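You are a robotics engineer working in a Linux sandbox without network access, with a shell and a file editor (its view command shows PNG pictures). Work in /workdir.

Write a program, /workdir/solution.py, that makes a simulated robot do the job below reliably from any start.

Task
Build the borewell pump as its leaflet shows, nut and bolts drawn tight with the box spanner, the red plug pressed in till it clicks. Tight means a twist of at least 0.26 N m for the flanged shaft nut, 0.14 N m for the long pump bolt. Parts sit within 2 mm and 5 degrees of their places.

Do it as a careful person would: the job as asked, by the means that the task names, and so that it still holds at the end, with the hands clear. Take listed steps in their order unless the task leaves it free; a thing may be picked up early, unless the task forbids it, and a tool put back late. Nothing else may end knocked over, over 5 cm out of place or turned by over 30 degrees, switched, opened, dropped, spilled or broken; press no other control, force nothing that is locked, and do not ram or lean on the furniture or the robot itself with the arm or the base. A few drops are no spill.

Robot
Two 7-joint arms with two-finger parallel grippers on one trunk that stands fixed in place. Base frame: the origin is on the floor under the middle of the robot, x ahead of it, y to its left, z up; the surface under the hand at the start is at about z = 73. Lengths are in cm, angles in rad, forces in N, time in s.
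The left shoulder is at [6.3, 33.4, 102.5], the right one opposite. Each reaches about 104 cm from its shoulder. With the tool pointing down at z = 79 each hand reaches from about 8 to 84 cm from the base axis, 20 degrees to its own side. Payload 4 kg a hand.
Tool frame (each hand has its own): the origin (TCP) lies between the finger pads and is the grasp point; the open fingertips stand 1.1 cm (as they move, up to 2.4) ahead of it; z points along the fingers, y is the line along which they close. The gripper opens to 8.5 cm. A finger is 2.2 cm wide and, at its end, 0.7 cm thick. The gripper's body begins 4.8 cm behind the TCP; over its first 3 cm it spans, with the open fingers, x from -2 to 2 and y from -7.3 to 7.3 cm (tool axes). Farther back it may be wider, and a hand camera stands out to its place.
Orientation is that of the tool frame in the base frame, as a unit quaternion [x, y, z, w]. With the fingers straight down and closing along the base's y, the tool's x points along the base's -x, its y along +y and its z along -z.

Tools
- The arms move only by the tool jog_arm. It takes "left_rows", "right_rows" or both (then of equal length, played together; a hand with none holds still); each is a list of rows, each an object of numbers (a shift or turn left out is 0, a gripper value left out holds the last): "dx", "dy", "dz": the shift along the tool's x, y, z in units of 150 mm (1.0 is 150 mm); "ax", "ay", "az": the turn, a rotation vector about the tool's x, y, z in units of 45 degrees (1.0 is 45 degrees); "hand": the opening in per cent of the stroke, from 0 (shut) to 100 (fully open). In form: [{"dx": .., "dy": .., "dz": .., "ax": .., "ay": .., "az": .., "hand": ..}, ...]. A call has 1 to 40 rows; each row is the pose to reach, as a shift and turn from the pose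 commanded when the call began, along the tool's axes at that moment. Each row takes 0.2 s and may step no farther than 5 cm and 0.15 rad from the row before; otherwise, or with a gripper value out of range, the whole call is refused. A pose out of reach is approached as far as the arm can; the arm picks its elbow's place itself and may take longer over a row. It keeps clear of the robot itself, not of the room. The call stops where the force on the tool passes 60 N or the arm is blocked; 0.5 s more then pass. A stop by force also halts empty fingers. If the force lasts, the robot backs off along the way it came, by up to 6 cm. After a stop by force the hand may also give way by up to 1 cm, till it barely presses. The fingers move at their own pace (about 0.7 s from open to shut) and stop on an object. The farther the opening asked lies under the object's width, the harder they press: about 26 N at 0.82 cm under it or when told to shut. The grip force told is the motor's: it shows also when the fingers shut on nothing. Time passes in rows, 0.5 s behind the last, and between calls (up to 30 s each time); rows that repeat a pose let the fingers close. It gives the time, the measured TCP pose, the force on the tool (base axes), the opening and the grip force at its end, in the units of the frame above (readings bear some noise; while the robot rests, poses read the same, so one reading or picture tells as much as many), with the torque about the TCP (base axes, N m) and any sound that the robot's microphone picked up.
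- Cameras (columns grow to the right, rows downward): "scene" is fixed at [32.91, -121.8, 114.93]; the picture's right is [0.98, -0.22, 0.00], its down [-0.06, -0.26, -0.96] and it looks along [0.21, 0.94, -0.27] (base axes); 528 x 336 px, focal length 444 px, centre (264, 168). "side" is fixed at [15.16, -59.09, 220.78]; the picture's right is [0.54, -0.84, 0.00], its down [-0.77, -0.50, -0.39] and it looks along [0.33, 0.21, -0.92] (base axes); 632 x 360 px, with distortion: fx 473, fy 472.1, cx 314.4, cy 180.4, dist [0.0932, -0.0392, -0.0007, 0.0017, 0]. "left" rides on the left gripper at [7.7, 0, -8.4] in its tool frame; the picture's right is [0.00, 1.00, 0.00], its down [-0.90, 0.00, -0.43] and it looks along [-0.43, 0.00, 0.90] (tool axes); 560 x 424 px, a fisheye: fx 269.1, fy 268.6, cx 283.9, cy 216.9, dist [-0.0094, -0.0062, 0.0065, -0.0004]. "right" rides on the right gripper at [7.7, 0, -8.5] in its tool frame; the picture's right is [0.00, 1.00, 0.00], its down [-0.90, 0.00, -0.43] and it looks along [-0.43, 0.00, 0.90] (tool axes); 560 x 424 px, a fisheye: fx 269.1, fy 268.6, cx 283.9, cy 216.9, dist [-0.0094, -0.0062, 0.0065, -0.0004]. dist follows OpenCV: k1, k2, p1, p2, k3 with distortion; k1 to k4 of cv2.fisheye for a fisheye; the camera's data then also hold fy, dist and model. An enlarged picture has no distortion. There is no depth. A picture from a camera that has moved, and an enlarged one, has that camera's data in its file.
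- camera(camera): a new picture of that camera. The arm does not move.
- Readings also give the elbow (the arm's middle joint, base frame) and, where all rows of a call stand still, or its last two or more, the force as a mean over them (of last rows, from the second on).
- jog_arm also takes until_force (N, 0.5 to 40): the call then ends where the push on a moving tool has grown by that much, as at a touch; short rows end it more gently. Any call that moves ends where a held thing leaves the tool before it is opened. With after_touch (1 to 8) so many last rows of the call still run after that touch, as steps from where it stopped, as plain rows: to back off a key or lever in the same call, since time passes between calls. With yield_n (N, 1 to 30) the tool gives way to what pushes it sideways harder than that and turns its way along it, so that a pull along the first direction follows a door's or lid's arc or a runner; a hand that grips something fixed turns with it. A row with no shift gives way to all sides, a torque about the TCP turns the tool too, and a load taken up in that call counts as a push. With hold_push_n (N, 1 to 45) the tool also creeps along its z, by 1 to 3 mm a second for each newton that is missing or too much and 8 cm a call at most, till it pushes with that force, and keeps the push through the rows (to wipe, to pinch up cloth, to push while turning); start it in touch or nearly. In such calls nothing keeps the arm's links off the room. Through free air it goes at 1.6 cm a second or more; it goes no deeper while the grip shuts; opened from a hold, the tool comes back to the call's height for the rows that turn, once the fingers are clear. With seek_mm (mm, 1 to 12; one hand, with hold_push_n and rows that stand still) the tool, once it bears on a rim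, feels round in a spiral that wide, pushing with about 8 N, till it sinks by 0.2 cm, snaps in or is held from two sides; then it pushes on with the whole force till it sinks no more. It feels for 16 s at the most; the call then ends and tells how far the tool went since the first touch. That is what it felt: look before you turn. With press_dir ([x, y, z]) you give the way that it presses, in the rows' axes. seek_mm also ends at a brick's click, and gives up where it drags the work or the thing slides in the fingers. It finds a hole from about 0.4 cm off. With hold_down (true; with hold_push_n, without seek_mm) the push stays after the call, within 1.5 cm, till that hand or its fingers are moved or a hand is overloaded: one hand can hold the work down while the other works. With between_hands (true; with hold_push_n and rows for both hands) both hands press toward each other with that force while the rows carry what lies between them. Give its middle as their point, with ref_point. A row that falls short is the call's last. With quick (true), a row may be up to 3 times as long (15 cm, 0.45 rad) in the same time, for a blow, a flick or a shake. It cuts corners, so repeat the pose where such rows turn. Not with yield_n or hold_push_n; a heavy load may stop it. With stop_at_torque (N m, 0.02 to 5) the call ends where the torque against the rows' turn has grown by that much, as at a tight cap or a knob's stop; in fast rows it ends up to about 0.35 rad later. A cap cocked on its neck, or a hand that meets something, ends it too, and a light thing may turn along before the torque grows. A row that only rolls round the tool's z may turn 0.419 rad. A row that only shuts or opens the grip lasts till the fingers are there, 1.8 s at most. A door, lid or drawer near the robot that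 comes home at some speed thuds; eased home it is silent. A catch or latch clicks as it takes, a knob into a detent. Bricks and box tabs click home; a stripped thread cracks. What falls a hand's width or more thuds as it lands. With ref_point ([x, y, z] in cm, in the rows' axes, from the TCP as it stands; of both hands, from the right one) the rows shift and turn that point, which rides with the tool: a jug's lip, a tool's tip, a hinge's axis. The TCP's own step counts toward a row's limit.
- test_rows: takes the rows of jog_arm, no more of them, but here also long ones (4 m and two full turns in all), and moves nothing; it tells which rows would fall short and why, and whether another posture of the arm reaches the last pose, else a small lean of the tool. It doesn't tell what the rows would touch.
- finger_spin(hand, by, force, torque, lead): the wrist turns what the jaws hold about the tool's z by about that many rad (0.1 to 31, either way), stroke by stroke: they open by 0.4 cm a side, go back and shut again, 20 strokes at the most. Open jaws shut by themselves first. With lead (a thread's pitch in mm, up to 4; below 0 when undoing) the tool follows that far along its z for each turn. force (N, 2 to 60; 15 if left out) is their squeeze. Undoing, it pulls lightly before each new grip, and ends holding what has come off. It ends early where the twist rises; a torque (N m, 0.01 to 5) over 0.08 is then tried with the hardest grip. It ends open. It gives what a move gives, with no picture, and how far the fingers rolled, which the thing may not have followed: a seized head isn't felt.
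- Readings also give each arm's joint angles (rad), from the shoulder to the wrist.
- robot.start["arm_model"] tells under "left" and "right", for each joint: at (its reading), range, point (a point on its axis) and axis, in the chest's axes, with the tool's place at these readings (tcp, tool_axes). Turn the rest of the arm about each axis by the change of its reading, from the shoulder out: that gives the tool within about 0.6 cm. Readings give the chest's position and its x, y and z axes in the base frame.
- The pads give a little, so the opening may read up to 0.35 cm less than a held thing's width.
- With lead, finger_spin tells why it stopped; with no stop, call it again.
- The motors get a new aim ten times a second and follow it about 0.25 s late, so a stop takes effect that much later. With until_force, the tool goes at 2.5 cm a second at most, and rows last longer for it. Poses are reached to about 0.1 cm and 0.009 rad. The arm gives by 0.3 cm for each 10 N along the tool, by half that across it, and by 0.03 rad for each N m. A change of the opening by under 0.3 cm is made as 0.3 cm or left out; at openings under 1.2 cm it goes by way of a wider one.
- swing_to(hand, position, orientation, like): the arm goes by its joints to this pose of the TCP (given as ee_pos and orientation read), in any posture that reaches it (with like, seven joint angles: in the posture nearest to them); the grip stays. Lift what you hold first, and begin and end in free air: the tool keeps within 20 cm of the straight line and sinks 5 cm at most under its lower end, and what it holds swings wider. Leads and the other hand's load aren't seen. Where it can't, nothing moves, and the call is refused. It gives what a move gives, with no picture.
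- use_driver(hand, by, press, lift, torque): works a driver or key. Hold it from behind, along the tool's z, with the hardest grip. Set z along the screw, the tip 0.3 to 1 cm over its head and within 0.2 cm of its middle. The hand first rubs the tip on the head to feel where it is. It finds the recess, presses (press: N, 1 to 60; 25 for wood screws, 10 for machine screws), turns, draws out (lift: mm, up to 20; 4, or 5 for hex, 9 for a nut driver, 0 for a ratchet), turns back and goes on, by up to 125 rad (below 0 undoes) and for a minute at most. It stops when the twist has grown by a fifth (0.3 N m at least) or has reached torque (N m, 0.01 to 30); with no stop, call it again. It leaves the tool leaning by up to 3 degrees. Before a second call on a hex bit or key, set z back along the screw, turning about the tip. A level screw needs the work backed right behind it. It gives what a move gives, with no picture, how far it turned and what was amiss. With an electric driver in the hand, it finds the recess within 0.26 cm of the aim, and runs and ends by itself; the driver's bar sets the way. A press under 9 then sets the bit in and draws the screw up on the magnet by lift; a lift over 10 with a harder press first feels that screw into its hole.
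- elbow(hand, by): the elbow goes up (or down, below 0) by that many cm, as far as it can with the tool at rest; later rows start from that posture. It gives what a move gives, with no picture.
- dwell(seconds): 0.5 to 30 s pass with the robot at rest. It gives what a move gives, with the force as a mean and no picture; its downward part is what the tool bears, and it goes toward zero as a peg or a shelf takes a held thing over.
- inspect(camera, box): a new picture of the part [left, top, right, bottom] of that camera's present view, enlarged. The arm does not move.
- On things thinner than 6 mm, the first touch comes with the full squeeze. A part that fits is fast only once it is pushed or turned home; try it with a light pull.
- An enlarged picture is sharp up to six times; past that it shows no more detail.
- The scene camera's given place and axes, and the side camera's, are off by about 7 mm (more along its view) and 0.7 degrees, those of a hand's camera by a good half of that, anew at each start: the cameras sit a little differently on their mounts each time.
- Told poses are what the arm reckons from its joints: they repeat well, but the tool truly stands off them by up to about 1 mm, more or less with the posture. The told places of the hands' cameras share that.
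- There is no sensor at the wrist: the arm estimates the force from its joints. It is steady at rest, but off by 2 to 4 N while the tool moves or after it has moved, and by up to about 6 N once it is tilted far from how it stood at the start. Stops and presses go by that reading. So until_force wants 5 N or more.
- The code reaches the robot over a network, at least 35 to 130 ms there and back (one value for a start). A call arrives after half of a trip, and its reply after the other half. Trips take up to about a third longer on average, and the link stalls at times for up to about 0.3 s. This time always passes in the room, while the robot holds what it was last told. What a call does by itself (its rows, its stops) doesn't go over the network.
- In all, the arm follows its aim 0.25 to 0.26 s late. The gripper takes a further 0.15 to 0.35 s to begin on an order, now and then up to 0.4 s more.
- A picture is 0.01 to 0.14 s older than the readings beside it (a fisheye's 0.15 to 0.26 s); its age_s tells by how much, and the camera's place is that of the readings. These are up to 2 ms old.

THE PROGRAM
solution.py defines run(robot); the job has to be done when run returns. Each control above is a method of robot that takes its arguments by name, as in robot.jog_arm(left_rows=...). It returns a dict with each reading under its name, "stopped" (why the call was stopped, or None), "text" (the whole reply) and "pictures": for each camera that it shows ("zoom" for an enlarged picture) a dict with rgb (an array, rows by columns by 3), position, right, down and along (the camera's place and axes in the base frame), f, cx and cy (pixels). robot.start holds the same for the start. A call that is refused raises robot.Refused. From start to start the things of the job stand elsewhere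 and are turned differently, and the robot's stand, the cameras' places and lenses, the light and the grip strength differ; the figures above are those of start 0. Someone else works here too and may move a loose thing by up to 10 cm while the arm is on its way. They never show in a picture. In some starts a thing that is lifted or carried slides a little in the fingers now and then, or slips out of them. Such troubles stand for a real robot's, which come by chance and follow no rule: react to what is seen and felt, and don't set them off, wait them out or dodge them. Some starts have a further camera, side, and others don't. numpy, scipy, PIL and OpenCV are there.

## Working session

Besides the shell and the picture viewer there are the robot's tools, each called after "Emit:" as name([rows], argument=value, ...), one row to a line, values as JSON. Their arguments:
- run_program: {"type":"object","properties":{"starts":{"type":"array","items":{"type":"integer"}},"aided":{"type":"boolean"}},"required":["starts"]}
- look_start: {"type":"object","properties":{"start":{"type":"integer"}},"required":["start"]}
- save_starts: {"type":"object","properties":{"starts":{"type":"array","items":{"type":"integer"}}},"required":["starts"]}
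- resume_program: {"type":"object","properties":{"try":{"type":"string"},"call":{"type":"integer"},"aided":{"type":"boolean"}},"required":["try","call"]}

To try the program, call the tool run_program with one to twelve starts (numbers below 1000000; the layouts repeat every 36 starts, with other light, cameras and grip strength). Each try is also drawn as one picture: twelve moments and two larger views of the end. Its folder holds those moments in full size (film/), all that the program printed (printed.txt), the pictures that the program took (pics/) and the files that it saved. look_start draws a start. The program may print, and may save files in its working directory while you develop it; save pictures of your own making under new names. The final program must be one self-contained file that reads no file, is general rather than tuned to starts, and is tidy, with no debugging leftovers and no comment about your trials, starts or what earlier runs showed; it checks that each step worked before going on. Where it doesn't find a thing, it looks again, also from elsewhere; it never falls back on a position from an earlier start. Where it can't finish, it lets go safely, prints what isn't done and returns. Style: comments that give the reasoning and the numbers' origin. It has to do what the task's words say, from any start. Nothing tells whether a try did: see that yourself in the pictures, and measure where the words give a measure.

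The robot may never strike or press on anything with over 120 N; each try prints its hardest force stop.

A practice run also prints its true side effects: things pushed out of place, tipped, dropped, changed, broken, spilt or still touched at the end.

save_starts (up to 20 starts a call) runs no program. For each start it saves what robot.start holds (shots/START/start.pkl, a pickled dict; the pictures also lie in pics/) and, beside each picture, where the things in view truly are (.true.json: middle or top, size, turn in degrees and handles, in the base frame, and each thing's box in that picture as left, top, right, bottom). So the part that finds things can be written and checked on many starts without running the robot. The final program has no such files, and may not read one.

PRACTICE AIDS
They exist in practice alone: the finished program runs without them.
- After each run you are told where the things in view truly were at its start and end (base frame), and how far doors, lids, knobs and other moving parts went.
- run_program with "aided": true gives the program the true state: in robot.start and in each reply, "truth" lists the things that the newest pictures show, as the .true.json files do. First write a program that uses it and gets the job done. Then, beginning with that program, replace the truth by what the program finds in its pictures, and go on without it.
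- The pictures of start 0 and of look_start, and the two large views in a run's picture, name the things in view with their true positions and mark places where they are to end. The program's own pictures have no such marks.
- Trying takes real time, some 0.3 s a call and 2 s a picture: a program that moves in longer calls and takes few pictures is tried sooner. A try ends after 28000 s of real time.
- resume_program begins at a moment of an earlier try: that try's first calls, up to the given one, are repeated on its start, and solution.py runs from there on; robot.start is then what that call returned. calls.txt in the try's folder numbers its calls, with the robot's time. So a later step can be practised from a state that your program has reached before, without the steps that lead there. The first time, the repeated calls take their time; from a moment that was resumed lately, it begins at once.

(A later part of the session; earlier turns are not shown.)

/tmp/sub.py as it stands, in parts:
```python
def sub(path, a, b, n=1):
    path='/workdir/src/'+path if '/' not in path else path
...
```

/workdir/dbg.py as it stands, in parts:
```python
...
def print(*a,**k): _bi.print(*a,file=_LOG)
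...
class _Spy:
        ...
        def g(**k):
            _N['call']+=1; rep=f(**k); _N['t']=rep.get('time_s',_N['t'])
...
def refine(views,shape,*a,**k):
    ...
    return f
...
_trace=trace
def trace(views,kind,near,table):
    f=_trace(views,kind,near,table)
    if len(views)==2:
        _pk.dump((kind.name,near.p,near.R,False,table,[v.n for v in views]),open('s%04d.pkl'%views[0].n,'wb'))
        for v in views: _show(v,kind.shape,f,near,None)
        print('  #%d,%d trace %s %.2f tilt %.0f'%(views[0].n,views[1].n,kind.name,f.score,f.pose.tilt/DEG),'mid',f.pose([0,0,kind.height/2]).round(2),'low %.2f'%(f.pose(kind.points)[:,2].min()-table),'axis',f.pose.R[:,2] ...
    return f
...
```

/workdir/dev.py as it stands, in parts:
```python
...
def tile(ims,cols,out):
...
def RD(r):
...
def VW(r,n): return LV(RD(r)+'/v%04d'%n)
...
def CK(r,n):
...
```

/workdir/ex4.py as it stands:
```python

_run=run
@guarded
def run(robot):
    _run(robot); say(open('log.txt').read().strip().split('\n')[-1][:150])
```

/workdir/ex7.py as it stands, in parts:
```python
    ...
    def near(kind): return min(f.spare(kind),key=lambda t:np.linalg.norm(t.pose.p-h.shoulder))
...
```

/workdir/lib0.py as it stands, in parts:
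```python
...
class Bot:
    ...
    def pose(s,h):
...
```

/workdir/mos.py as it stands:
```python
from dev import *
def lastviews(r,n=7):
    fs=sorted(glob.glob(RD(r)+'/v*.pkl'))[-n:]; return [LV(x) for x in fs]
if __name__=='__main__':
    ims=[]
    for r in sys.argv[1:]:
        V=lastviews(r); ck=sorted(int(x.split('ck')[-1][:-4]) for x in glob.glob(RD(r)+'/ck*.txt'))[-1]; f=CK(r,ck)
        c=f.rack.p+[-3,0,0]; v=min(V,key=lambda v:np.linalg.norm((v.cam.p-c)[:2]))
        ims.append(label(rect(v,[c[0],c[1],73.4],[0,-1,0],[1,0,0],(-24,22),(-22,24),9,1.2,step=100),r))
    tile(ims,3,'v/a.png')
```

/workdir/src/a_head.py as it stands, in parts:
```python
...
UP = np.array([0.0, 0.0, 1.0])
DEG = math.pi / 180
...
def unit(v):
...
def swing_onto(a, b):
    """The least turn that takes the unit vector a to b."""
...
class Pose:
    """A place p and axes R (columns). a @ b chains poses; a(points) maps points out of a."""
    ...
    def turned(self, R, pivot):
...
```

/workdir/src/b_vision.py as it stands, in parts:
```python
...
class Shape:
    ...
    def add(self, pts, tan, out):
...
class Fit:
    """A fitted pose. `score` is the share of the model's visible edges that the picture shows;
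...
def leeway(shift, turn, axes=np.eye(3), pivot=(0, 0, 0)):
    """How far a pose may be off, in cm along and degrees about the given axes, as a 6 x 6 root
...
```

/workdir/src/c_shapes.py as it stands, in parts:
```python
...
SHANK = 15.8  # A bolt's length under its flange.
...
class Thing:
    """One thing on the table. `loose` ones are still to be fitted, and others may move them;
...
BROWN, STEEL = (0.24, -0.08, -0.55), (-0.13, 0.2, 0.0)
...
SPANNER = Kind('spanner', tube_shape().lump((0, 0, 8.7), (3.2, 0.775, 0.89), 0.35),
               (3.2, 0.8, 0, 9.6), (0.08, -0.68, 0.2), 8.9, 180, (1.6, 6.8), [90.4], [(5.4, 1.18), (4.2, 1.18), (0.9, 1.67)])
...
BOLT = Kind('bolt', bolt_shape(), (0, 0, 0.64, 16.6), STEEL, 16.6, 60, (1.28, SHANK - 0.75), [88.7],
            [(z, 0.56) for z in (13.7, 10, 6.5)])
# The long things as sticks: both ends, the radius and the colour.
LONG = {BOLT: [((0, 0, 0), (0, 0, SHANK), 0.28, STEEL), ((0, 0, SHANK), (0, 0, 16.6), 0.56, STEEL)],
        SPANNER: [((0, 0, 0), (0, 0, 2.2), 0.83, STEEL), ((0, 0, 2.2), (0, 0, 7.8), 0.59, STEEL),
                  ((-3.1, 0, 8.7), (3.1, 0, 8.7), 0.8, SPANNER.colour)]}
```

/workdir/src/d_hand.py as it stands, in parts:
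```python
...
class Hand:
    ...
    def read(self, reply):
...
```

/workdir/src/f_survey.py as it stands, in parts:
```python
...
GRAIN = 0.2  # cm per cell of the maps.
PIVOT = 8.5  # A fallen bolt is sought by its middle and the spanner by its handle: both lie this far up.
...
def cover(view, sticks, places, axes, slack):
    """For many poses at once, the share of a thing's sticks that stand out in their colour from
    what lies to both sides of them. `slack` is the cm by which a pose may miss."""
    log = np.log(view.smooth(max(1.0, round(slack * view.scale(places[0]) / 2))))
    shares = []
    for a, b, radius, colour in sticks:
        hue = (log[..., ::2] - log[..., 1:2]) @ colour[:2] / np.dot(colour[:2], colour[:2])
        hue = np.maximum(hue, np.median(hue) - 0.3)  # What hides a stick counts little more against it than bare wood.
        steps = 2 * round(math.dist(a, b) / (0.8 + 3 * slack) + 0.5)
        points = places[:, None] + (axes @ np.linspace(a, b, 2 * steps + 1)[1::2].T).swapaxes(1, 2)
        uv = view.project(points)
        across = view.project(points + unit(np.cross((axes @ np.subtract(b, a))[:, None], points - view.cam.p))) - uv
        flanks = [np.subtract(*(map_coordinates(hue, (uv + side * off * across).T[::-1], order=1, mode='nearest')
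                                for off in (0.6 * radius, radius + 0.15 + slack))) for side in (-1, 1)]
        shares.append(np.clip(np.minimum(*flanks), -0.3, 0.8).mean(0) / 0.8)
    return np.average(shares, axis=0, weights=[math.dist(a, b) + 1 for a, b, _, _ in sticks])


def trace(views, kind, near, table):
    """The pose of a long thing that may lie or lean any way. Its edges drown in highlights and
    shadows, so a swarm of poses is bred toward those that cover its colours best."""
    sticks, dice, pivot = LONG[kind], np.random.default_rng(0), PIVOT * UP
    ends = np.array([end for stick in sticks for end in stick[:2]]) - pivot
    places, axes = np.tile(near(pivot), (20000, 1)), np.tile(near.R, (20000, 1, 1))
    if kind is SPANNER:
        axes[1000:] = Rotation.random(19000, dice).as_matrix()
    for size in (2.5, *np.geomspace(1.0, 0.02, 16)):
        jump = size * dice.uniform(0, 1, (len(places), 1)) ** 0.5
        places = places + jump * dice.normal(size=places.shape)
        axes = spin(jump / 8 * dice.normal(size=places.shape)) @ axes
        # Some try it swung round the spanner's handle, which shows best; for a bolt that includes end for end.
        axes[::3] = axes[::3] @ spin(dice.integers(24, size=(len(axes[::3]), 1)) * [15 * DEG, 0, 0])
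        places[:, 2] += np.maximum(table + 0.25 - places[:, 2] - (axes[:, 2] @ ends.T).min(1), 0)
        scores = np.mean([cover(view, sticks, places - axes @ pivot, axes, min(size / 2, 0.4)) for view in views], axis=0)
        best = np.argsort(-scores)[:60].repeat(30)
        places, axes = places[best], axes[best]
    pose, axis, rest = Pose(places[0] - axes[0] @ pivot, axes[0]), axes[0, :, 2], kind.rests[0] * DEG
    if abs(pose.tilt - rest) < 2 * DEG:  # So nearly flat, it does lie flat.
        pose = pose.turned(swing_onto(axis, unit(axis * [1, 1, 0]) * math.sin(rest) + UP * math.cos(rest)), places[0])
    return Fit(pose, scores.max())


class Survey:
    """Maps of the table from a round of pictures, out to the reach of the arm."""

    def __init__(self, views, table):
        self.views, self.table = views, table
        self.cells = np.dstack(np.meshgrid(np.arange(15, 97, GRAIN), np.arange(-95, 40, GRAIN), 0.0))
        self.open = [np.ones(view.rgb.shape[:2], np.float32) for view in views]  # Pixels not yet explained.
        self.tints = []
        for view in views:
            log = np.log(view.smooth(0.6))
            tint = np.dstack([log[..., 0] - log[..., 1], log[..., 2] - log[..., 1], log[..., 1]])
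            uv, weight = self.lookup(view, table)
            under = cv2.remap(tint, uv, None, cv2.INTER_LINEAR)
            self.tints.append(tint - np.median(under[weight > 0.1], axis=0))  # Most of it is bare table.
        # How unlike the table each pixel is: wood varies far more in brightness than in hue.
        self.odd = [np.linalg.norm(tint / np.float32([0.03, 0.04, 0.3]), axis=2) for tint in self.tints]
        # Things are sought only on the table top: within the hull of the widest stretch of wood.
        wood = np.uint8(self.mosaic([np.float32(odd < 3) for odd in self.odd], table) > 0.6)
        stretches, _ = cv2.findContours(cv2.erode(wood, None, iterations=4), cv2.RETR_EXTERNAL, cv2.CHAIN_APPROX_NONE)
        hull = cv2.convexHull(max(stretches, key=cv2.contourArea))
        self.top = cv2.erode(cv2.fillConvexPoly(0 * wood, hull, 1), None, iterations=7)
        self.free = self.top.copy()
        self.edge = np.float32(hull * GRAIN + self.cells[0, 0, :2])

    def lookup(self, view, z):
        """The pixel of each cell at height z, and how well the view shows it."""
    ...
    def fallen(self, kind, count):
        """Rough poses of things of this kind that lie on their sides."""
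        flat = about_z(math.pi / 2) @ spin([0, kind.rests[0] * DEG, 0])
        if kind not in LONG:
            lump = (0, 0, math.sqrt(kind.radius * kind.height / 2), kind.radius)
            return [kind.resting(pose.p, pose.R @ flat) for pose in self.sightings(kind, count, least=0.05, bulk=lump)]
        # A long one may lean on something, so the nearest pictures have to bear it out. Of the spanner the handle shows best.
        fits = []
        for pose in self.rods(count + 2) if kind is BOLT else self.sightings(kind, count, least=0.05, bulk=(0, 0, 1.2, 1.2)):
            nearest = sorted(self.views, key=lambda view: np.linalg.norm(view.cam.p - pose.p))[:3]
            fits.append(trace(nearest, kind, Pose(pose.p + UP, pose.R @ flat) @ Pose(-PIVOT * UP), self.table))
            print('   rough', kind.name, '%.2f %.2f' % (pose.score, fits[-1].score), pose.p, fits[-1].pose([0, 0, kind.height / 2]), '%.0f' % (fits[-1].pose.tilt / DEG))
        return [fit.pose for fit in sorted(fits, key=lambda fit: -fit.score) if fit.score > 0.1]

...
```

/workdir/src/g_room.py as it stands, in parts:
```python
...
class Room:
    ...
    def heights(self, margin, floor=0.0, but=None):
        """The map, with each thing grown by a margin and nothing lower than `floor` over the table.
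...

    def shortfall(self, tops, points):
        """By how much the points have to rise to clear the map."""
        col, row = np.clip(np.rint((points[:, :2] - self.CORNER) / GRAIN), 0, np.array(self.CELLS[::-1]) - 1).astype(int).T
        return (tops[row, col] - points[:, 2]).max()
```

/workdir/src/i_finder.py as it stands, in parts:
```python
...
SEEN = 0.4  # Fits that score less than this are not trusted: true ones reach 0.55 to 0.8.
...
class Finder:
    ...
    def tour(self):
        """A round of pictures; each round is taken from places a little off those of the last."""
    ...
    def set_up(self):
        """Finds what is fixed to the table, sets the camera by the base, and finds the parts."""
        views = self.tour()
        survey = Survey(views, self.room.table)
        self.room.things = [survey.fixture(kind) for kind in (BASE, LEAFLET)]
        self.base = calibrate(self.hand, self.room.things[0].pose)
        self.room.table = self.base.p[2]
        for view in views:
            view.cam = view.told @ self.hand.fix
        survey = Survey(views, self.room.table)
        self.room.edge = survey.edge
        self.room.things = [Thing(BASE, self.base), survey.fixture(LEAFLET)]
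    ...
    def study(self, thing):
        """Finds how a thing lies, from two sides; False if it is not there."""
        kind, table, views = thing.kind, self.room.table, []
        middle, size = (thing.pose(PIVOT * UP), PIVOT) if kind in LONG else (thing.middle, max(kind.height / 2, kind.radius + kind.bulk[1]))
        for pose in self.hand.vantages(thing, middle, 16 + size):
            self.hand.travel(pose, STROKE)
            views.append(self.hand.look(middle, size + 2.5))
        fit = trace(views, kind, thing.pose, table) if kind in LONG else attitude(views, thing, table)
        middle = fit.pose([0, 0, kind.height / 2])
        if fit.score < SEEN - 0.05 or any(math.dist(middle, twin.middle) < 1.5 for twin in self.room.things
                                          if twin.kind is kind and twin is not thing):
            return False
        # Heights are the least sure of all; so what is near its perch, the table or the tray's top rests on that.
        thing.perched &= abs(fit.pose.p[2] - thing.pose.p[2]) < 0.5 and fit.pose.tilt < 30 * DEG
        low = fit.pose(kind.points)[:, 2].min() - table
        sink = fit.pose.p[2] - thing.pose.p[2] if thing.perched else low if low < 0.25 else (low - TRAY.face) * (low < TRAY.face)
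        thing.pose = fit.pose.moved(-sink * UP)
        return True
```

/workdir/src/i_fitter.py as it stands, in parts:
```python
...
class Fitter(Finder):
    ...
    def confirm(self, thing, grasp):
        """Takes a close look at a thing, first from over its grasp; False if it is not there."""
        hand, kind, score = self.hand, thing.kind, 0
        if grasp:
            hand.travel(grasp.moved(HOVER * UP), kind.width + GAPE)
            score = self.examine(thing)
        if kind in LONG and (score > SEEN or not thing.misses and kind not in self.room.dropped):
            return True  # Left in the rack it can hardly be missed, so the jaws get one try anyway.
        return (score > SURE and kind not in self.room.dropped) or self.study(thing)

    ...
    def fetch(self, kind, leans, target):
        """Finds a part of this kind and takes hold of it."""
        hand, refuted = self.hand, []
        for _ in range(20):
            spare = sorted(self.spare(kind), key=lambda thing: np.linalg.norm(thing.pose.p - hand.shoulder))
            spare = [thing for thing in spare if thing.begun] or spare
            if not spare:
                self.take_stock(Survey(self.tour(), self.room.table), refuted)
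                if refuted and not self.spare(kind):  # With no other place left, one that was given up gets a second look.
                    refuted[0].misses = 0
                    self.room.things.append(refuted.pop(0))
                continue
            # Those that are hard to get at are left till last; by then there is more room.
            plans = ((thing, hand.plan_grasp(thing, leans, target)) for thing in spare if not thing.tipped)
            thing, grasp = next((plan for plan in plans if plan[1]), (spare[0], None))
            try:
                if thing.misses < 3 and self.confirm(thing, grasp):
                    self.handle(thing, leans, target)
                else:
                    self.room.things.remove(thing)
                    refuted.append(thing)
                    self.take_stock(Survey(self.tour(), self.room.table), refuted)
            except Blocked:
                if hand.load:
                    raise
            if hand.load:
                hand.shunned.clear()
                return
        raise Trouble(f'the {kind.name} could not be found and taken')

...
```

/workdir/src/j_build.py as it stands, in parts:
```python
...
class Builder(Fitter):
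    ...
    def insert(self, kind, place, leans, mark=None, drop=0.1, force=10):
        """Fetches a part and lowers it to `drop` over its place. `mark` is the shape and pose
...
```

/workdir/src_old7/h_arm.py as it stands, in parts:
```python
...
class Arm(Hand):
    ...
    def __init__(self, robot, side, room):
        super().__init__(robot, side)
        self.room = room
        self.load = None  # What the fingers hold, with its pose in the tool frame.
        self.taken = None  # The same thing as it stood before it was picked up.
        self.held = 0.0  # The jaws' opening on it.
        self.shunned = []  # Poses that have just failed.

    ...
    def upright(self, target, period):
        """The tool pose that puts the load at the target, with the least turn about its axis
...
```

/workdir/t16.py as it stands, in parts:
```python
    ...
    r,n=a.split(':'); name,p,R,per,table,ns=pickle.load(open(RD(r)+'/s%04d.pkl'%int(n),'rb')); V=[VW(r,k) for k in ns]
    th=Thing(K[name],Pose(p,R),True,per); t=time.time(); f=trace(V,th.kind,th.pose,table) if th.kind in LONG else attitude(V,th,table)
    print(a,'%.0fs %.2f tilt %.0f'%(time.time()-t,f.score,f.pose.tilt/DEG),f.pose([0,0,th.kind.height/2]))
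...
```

View /workdir/v/a.png

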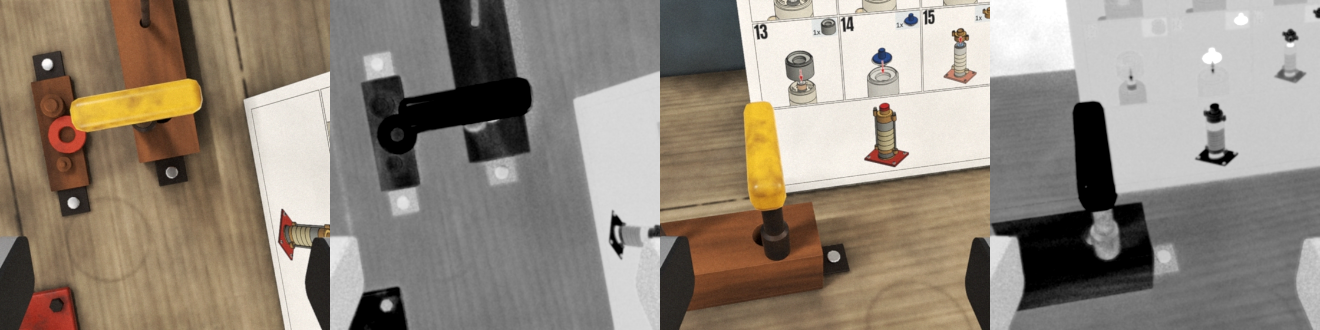

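```bash
cd /workdir && python3 - <<'E'
from sub import sub
sub('c_shapes.py',"""# The long things as sticks: both ends, the radius and the colour.
LONG = {BOLT: [((0, 0, 0), (0, 0, SHANK), 0.28, STEEL), ((0, 0, SHANK), (0, 0, 16.6), 0.56, STEEL)],
        SPANNER: [((0, 0, 0), (0, 0, 2.2), 0.83, STEEL), ((0, 0, 2.2), (0, 0, 7.8), 0.59, STEEL),
                  ((-3.1, 0, 8.7), (3.1, 0, 8.7), 0.8, SPANNER.colour)]}
""","""# The long things as sticks: both ends, the radius, and weights for log red, green and blue that
# make its colour come out about 1 over that of the wood.
BRIGHT, BLACK, YELLOW = (-2.3, -1.2, 3.5), (-1.2, -1.4, 1.8), (0.2, 1.25, -1.45)
LONG = {BOLT: [((0, 0, 0), (0, 0, SHANK), 0.28, BRIGHT), ((0, 0, SHANK), (0, 0, 16.6), 0.56, BRIGHT)],
        SPANNER: [((0, 0, 0), (0, 0, 2.2), 0.83, BLACK), ((0, 0, 2.2), (0, 0, 7.8), 0.59, BLACK),
                  ((-3.1, 0, 8.7), (3.1, 0, 8.7), 0.95, YELLOW)]}
""")
sub('f_survey.py',"""    for a, b, radius, colour in sticks:
        hue = (log[..., ::2] - log[..., 1:2]) @ colour[:2] / np.dot(colour[:2], colour[:2])
        hue = np.maximum(hue, np.median(hue) - 0.3)  # What hides a stick counts little more against it than bare wood.
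""","""    for a, b, radius, weights in sticks:
        hue = log @ weights
""")
sub('f_survey.py',"""def trace(views, kind, near, table):""","""def trace(views, thing, room):""")
sub('f_survey.py',"""    sticks, dice, pivot = LONG[kind], np.random.default_rng(0), PIVOT * UP
    ends = np.array([end for stick in sticks for end in stick[:2]]) - pivot
    places, axes = np.tile(near(pivot), (20000, 1)), np.tile(near.R, (20000, 1, 1))
""","""    kind, sticks, dice, pivot = thing.kind, LONG[thing.kind], np.random.default_rng(0), PIVOT * UP
    spine, tops = np.vstack([np.linspace(a, b, 8) for a, b, _, _ in sticks]) - pivot, room.heights(0, 0, thing)
    places, axes = np.tile(thing.pose(pivot), (20000, 1)), np.tile(thing.pose.R, (20000, 1, 1))
""")
sub('f_survey.py',"""        places[:, 2] += np.maximum(table + 0.25 - places[:, 2] - (axes[:, 2] @ ends.T).min(1), 0)
        scores = np.mean([cover(view, sticks, places - axes @ pivot, axes, min(size / 2, 0.4)) for view in views], axis=0)
""","""        places[:, 2] += np.maximum(room.table + 0.25 - places[:, 2] - (axes[:, 2] @ spine.T).min(1), 0)
        scores = np.mean([cover(view, sticks, places - axes @ pivot, axes, min(size / 2, 0.4)) for view in views], axis=0)
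        # It neither floats nor, unless it stands in its hole, passes through anything.
        gaps = room.clearance(tops, places[:, None] + spine @ axes.swapaxes(1, 2))
        scores -= 0.08 * np.clip(gaps.min(1) - 1 - size, 0, 4) + 0.3 * np.clip(-gaps - size, 0, 1).mean(1) * (np.abs(axes[:, 2, 2]) < 0.97)
""")
sub('f_survey.py',"""    def __init__(self, views, table):
        self.views, self.table = views, table
""","""    def __init__(self, views, room):
        self.views, self.room, self.table = views, room, room.table
""")
sub('f_survey.py',"uv, weight = self.lookup(view, table)\n            under","uv, weight = self.lookup(view, self.table)\n            under")
sub('f_survey.py',"for odd in self.odd], table) > 0.6)","for odd in self.odd], self.table) > 0.6)")
sub('f_survey.py',"trace(nearest, kind, Pose(pose.p + UP, pose.R @ flat) @ Pose(-PIVOT * UP), self.table)","trace(nearest, Thing(kind, Pose(pose.p + UP, pose.R @ flat) @ Pose(-PIVOT * UP)), self.room)")
sub('g_room.py',"""    def shortfall(self, tops, points):
        \"\"\"By how much the points have to rise to clear the map.\"\"\"
        col, row = np.clip(np.rint((points[:, :2] - self.CORNER) / GRAIN), 0, np.array(self.CELLS[::-1]) - 1).astype(int).T
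        return (tops[row, col] - points[:, 2]).max()
""","""    def clearance(self, tops, points):
        \"\"\"How high each point is over the map.\"\"\"
        cells = np.clip(np.rint((points[..., :2] - self.CORNER) / GRAIN), 0, np.array(self.CELLS[::-1]) - 1).astype(int)
        return points[..., 2] - tops[cells[..., 1], cells[..., 0]]

    def shortfall(self, tops, points):
        \"\"\"By how much the points have to rise to clear the map.\"\"\"
        return -self.clearance(tops, points).min()
""")
sub('i_finder.py',"trace(views, kind, thing.pose, table)","trace(views, thing, self.room)")
import re
for f in ('i_finder.py','i_fitter.py'):
    s=open('src/'+f).read(); s=s.replace('Survey(views, self.room.table)','Survey(views, self.room)').replace('Survey(self.tour(), self.room.table)','Survey(self.tour(), self.room)'); open('src/'+f,'w').write(s)
s=open('dbg.py').read()
s=s.replace("def trace(views,kind,near,table):\n    f=_trace(views,kind,near,table)","def trace(views,thing,room):\n    f=_trace(views,thing,room); kind,near,table=thing.kind,thing.pose,room.table")
open('dbg.py','w').write(s)
s=open('t16.py').read()
s=s.replace("f=trace(V,th.kind,th.pose,table) if","room=RM(r); f=trace(V,th,room) if").replace("ims=[]\n","""ims=[]
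def RM(r):
    cks=sorted(int(os.path.basename(p)[2:-4]) for p in glob.glob(RD(r)+'/ck*.txt')); room=CK(r,cks[1]).room; room.things=[t for t in room.things if not t.loose]; return room
""")
open('t16.py','w').write(s)
E
grep -n "def CK" -A12 dev.py | cut -c1-200; ls runs/058_start13/ck*; grep -n "Survey(" t*.py | cut -c1-150
```

```text
103:def CK(r,n):
104-    import base64,zlib
105-    K={k:v for k,v in globals().items() if isinstance(v,Kind)}
106-    def dec(x):
107-        if isinstance(x,list): return [dec(v) for v in x]
108-        if x[0]=='K': return K[x[1]]
109-        if x[0]=='V': return x[1]
110-        if x[0]=='S': return {dec(v) for v in x[1]}
111-        if x[0]=='D': return {dec(k):dec(v) for k,v in x[1]}
112-        c=globals()[{'Fitter':'Builder','Arm':'Picker'}.get(x[1],x[1])]; o=c.__new__(c); o.__dict__.update({k:dec(v) for k,v in x[2].items()}); return o
113-    f=dec(pickle.loads(zlib.decompress(base64.b64decode(open(RD(r)+'/ck%d.txt'%n).read())))[1]); f.hand.room=f.room
114-    if hasattr(f,'left'): f.left.room=f.room
115-    return f
runs/058_start13/ck184.txt
runs/058_start13/ck355.txt
runs/058_start13/ck460.txt
runs/058_start13/ck495.txt
runs/058_start13/ck74.txt
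t15.py:9:    t0=time.time(); s=Survey(V,f.room.table); p=builtins.print; builtins.print=lambda *a:'stock' in a[0] or p(*a); f.take_stock(s); builtins.
t2.py:4:    V,b=views(k); t=time.time(); S=Survey(V,b.p[2]); T=truth(k); print('== start',k)
```

```bash
cd /workdir && sed -i 's/room=CK(r,cks\[1\])/room=CK(r,cks[0] if cks[0]>50 else cks[1])/' t16.py && sed -i 's/Survey(V,f.room.table)/Survey(V,f.room)/' t15.py && python3 t16.py 58.13:376 58.13:390 58.13:404 58.13:446 58.13:481 58.18:794 58.18:828 58.18:899 58.14:914 58.14:950 58.14:1224 58.14:1595 58.14:978 58.14:1129 58.14:1188
```

```text
58.13:376 2s 0.58 tilt 9 [70.695 -6.094 82.211]
58.13:390 2s 0.54 tilt 2 [71.312 -6.728 80.649]
58.13:404 2s 0.51 tilt 3 [71.342 -6.72  80.483]
58.13:446 2s 0.50 tilt 10 [70.724 -6.177 80.946]
58.13:481 3s 0.55 tilt 173 [74.803  0.712 81.595]
58.18:794 2s 0.47 tilt 167 [79.606 -4.979 78.181]
58.18:828 2s 0.40 tilt 2 [71.782  4.454 82.696]
58.18:899 3s 0.32 tilt 151 [72.658 -8.307 81.179]
58.14:914 2s 0.35 tilt 11 [ 76.974 -16.052  78.886]
58.14:950 2s 0.64 tilt 90 [ 63.793 -20.415  74.148]
58.14:1224 2s 0.77 tilt 70 [ 69.912 -19.909  75.022]
58.14:1595 2s 0.58 tilt 6 [76.812 -5.492 82.321]
58.14:978 2s 0.67 tilt 87 [ 64.37  -20.264  74.071]
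58.14:1129 2s 0.67 tilt 90 [ 64.639 -19.89   73.691]
58.14:1188 2s 0.35 tilt 11 [ 76.987 -16.002  78.843]
```

View /workdir/v/a.png

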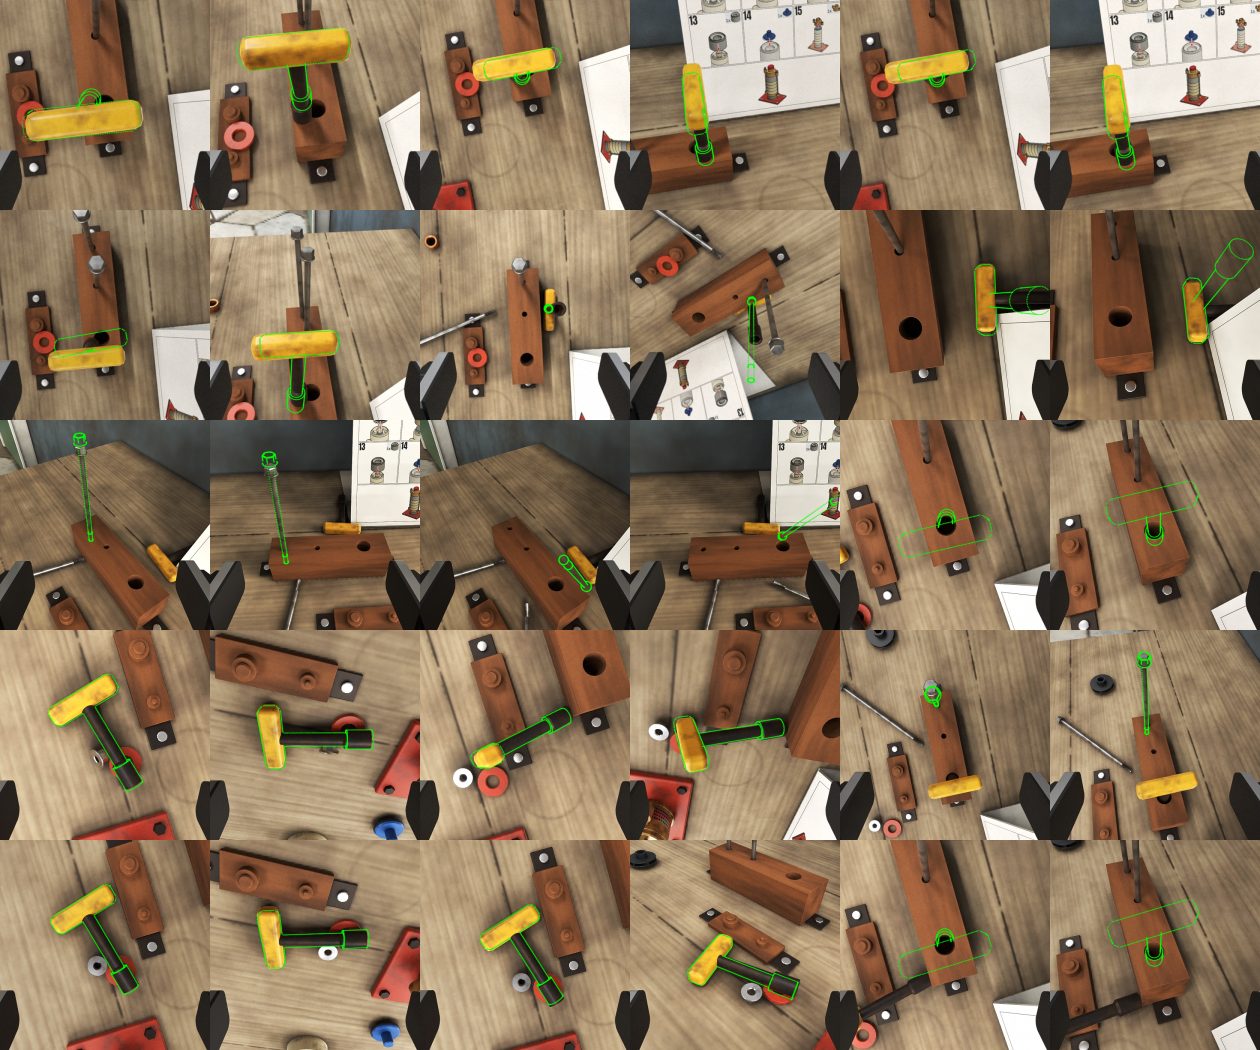

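```bash
cd /workdir && cat > /tmp/q.py <<'E'
import sys; sys.path.insert(0,'/workdir')
from dev import *
def RM(r):
    cks=sorted(int(os.path.basename(p)[2:-4]) for p in glob.glob(RD(r)+'/ck*.txt')); room=CK(r,cks[0] if cks[0]>50 else cks[1]).room; room.things=[t for t in room.things if not t.loose]; return room
for a in '58.13:376 58.13:390 58.13:404 58.13:446 58.14:950 58.14:1224 58.14:978 58.14:1129 58.14:1188'.split():
    r,n=a.split(':'); name,p,R,per,table,ns=pickle.load(open(RD(r)+'/s%04d.pkl'%int(n),'rb')); V=[VW(r,k) for k in ns]
    for rad,inner in ((0.95,0),(0.88,0)):
        LONG[SPANNER][2]=((-3.1,0,8.7),(3.1,0,8.7),rad,YELLOW)
        f=trace(V,Thing(SPANNER,Pose(p,R)),RM(r)); g=refine(V,SPANNER.shape,f.pose,leeway(0.7,5),0.4); g=refine(V,SPANNER.shape,g.pose,leeway(0.5,5),0.2)
        print(a,rad,'%.2f %.0f'%(f.score,f.pose.tilt/DEG),f.pose([0,0,4.8]).round(2),'| %.2f %.0f'%(g.score,g.pose.tilt/DEG),g.pose([0,0,4.8]).round(2))
E
python3 /tmp/q.py
```

```text
58.13:376 0.95 0.58 9 [70.7  -6.09 82.21] | 0.42 9 [70.69 -6.05 82.19]
58.13:376 0.88 0.57 9 [70.73 -6.09 82.24] | 0.42 9 [70.69 -6.05 82.19]
58.13:390 0.95 0.54 2 [71.31 -6.73 80.65] | 0.43 1 [71.06 -6.73 81.49]
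58.13:390 0.88 0.52 4 [70.79 -6.75 80.88] | 0.41 2 [70.72 -6.7  81.26]
58.13:404 0.95 0.51 3 [71.34 -6.72 80.48] | 0.39 1 [71.27 -6.7  81.42]
58.13:404 0.88 0.50 4 [70.96 -6.71 80.72] | 0.38 3 [70.8  -6.68 81.04]
58.13:446 0.95 0.50 10 [70.72 -6.18 80.95] | 0.37 7 [70.68 -6.13 81.09]
58.13:446 0.88 0.45 7 [70.62 -6.27 80.19] | 0.31 9 [70.64 -6.4  80.26]
58.14:950 0.95 0.64 90 [ 63.79 -20.42  74.15] | 0.69 93 [ 63.73 -20.3   74.  ]
58.14:950 0.88 0.54 90 [ 63.79 -20.39  74.22] | 0.69 92 [ 63.73 -20.3   74.  ]
58.14:1224 0.95 0.77 70 [ 69.91 -19.91  75.02] | 0.63 73 [ 70.01 -19.87  75.18]
58.14:1224 0.88 0.77 70 [ 69.99 -19.95  75.14] | 0.63 73 [ 70.01 -19.88  75.18]
58.14:978 0.95 0.67 87 [ 64.37 -20.26  74.07] | 0.69 93 [ 64.34 -20.13  73.97]
58.14:978 0.88 0.59 88 [ 64.4  -20.21  74.11] | 0.69 93 [ 64.34 -20.13  73.97]
58.14:1129 0.95 0.67 90 [ 64.64 -19.89  73.69] | 0.74 93 [ 64.63 -20.02  73.98]
58.14:1129 0.88 0.65 90 [ 64.62 -20.01  73.81] | 0.73 93 [ 64.63 -20.02  73.98]
58.14:1188 0.95 0.35 11 [ 76.99 -16.    78.84] | 0.18 8 [ 76.87 -16.16  78.72]
58.14:1188 0.88 0.35 13 [ 76.95 -16.09  78.54] | 0.20 13 [ 77.05 -16.25  78.66]
```

```bash
cd /workdir && python3 - <<'E'
from sub import sub
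sub('f_survey.py',"""    pose, axis, rest = Pose(places[0] - axes[0] @ pivot, axes[0]), axes[0, :, 2], kind.rests[0] * DEG
    if abs(pose.tilt - rest) < 2 * DEG:  # So nearly flat, it does lie flat.
        pose = pose.turned(swing_onto(axis, unit(axis * [1, 1, 0]) * math.sin(rest) + UP * math.cos(rest)), places[0])
    return Fit(pose, scores.max())
""","""    pose = Pose(places[0] - axes[0] @ pivot, axes[0])
    for start in (0.4, 0.2) if kind is SPANNER else ():  # From so near, the spanner's edges do help.
        pose = refine(views, kind.shape, pose, leeway(0.6, 5), start).pose
    # Nearly flat, it does lie flat; and the spanner can stand only upright.
    for rest, within in ((kind.rests[0] * DEG, 2 * DEG), (0, 12 * DEG * (kind is SPANNER))):
        if abs(pose.tilt - rest) < within:
            axis = pose.R[:, 2]
            pose = pose.turned(swing_onto(axis, unit(axis * [1, 1, 0]) * math.sin(rest) + UP * math.cos(rest)), pose(pivot))
    return Fit(pose, scores.max())
""")
sub('i_finder.py',"if fit.score < SEEN - 0.05 or any(","if fit.score < SEEN + (0.03 if kind in LONG else -0.05) or any(")
sub('i_fitter.py',"""        if kind in LONG and (score > SEEN or not thing.misses and kind not in self.room.dropped):
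""","""        if kind in LONG and (score > SEEN or thing.perched and not thing.misses and not thing.begun):
""")
sub('h_arm.py',"""            self.load = None
            self.room.dropped.add(self.taken.kind)
""","""            self.load, self.taken.begun = None, True
            self.room.dropped.add(self.taken.kind)
""")
E
python3 t16.py 58.13:376 58.14:950 && ./mk.sh dbg.py ex4.py
```

```text
58.13:376 3s 0.58 tilt 0 [70.715 -6.653 82.142]
58.14:950 2s 0.64 tilt 92 [ 63.733 -20.302  74.002]
2199 solution.py
```

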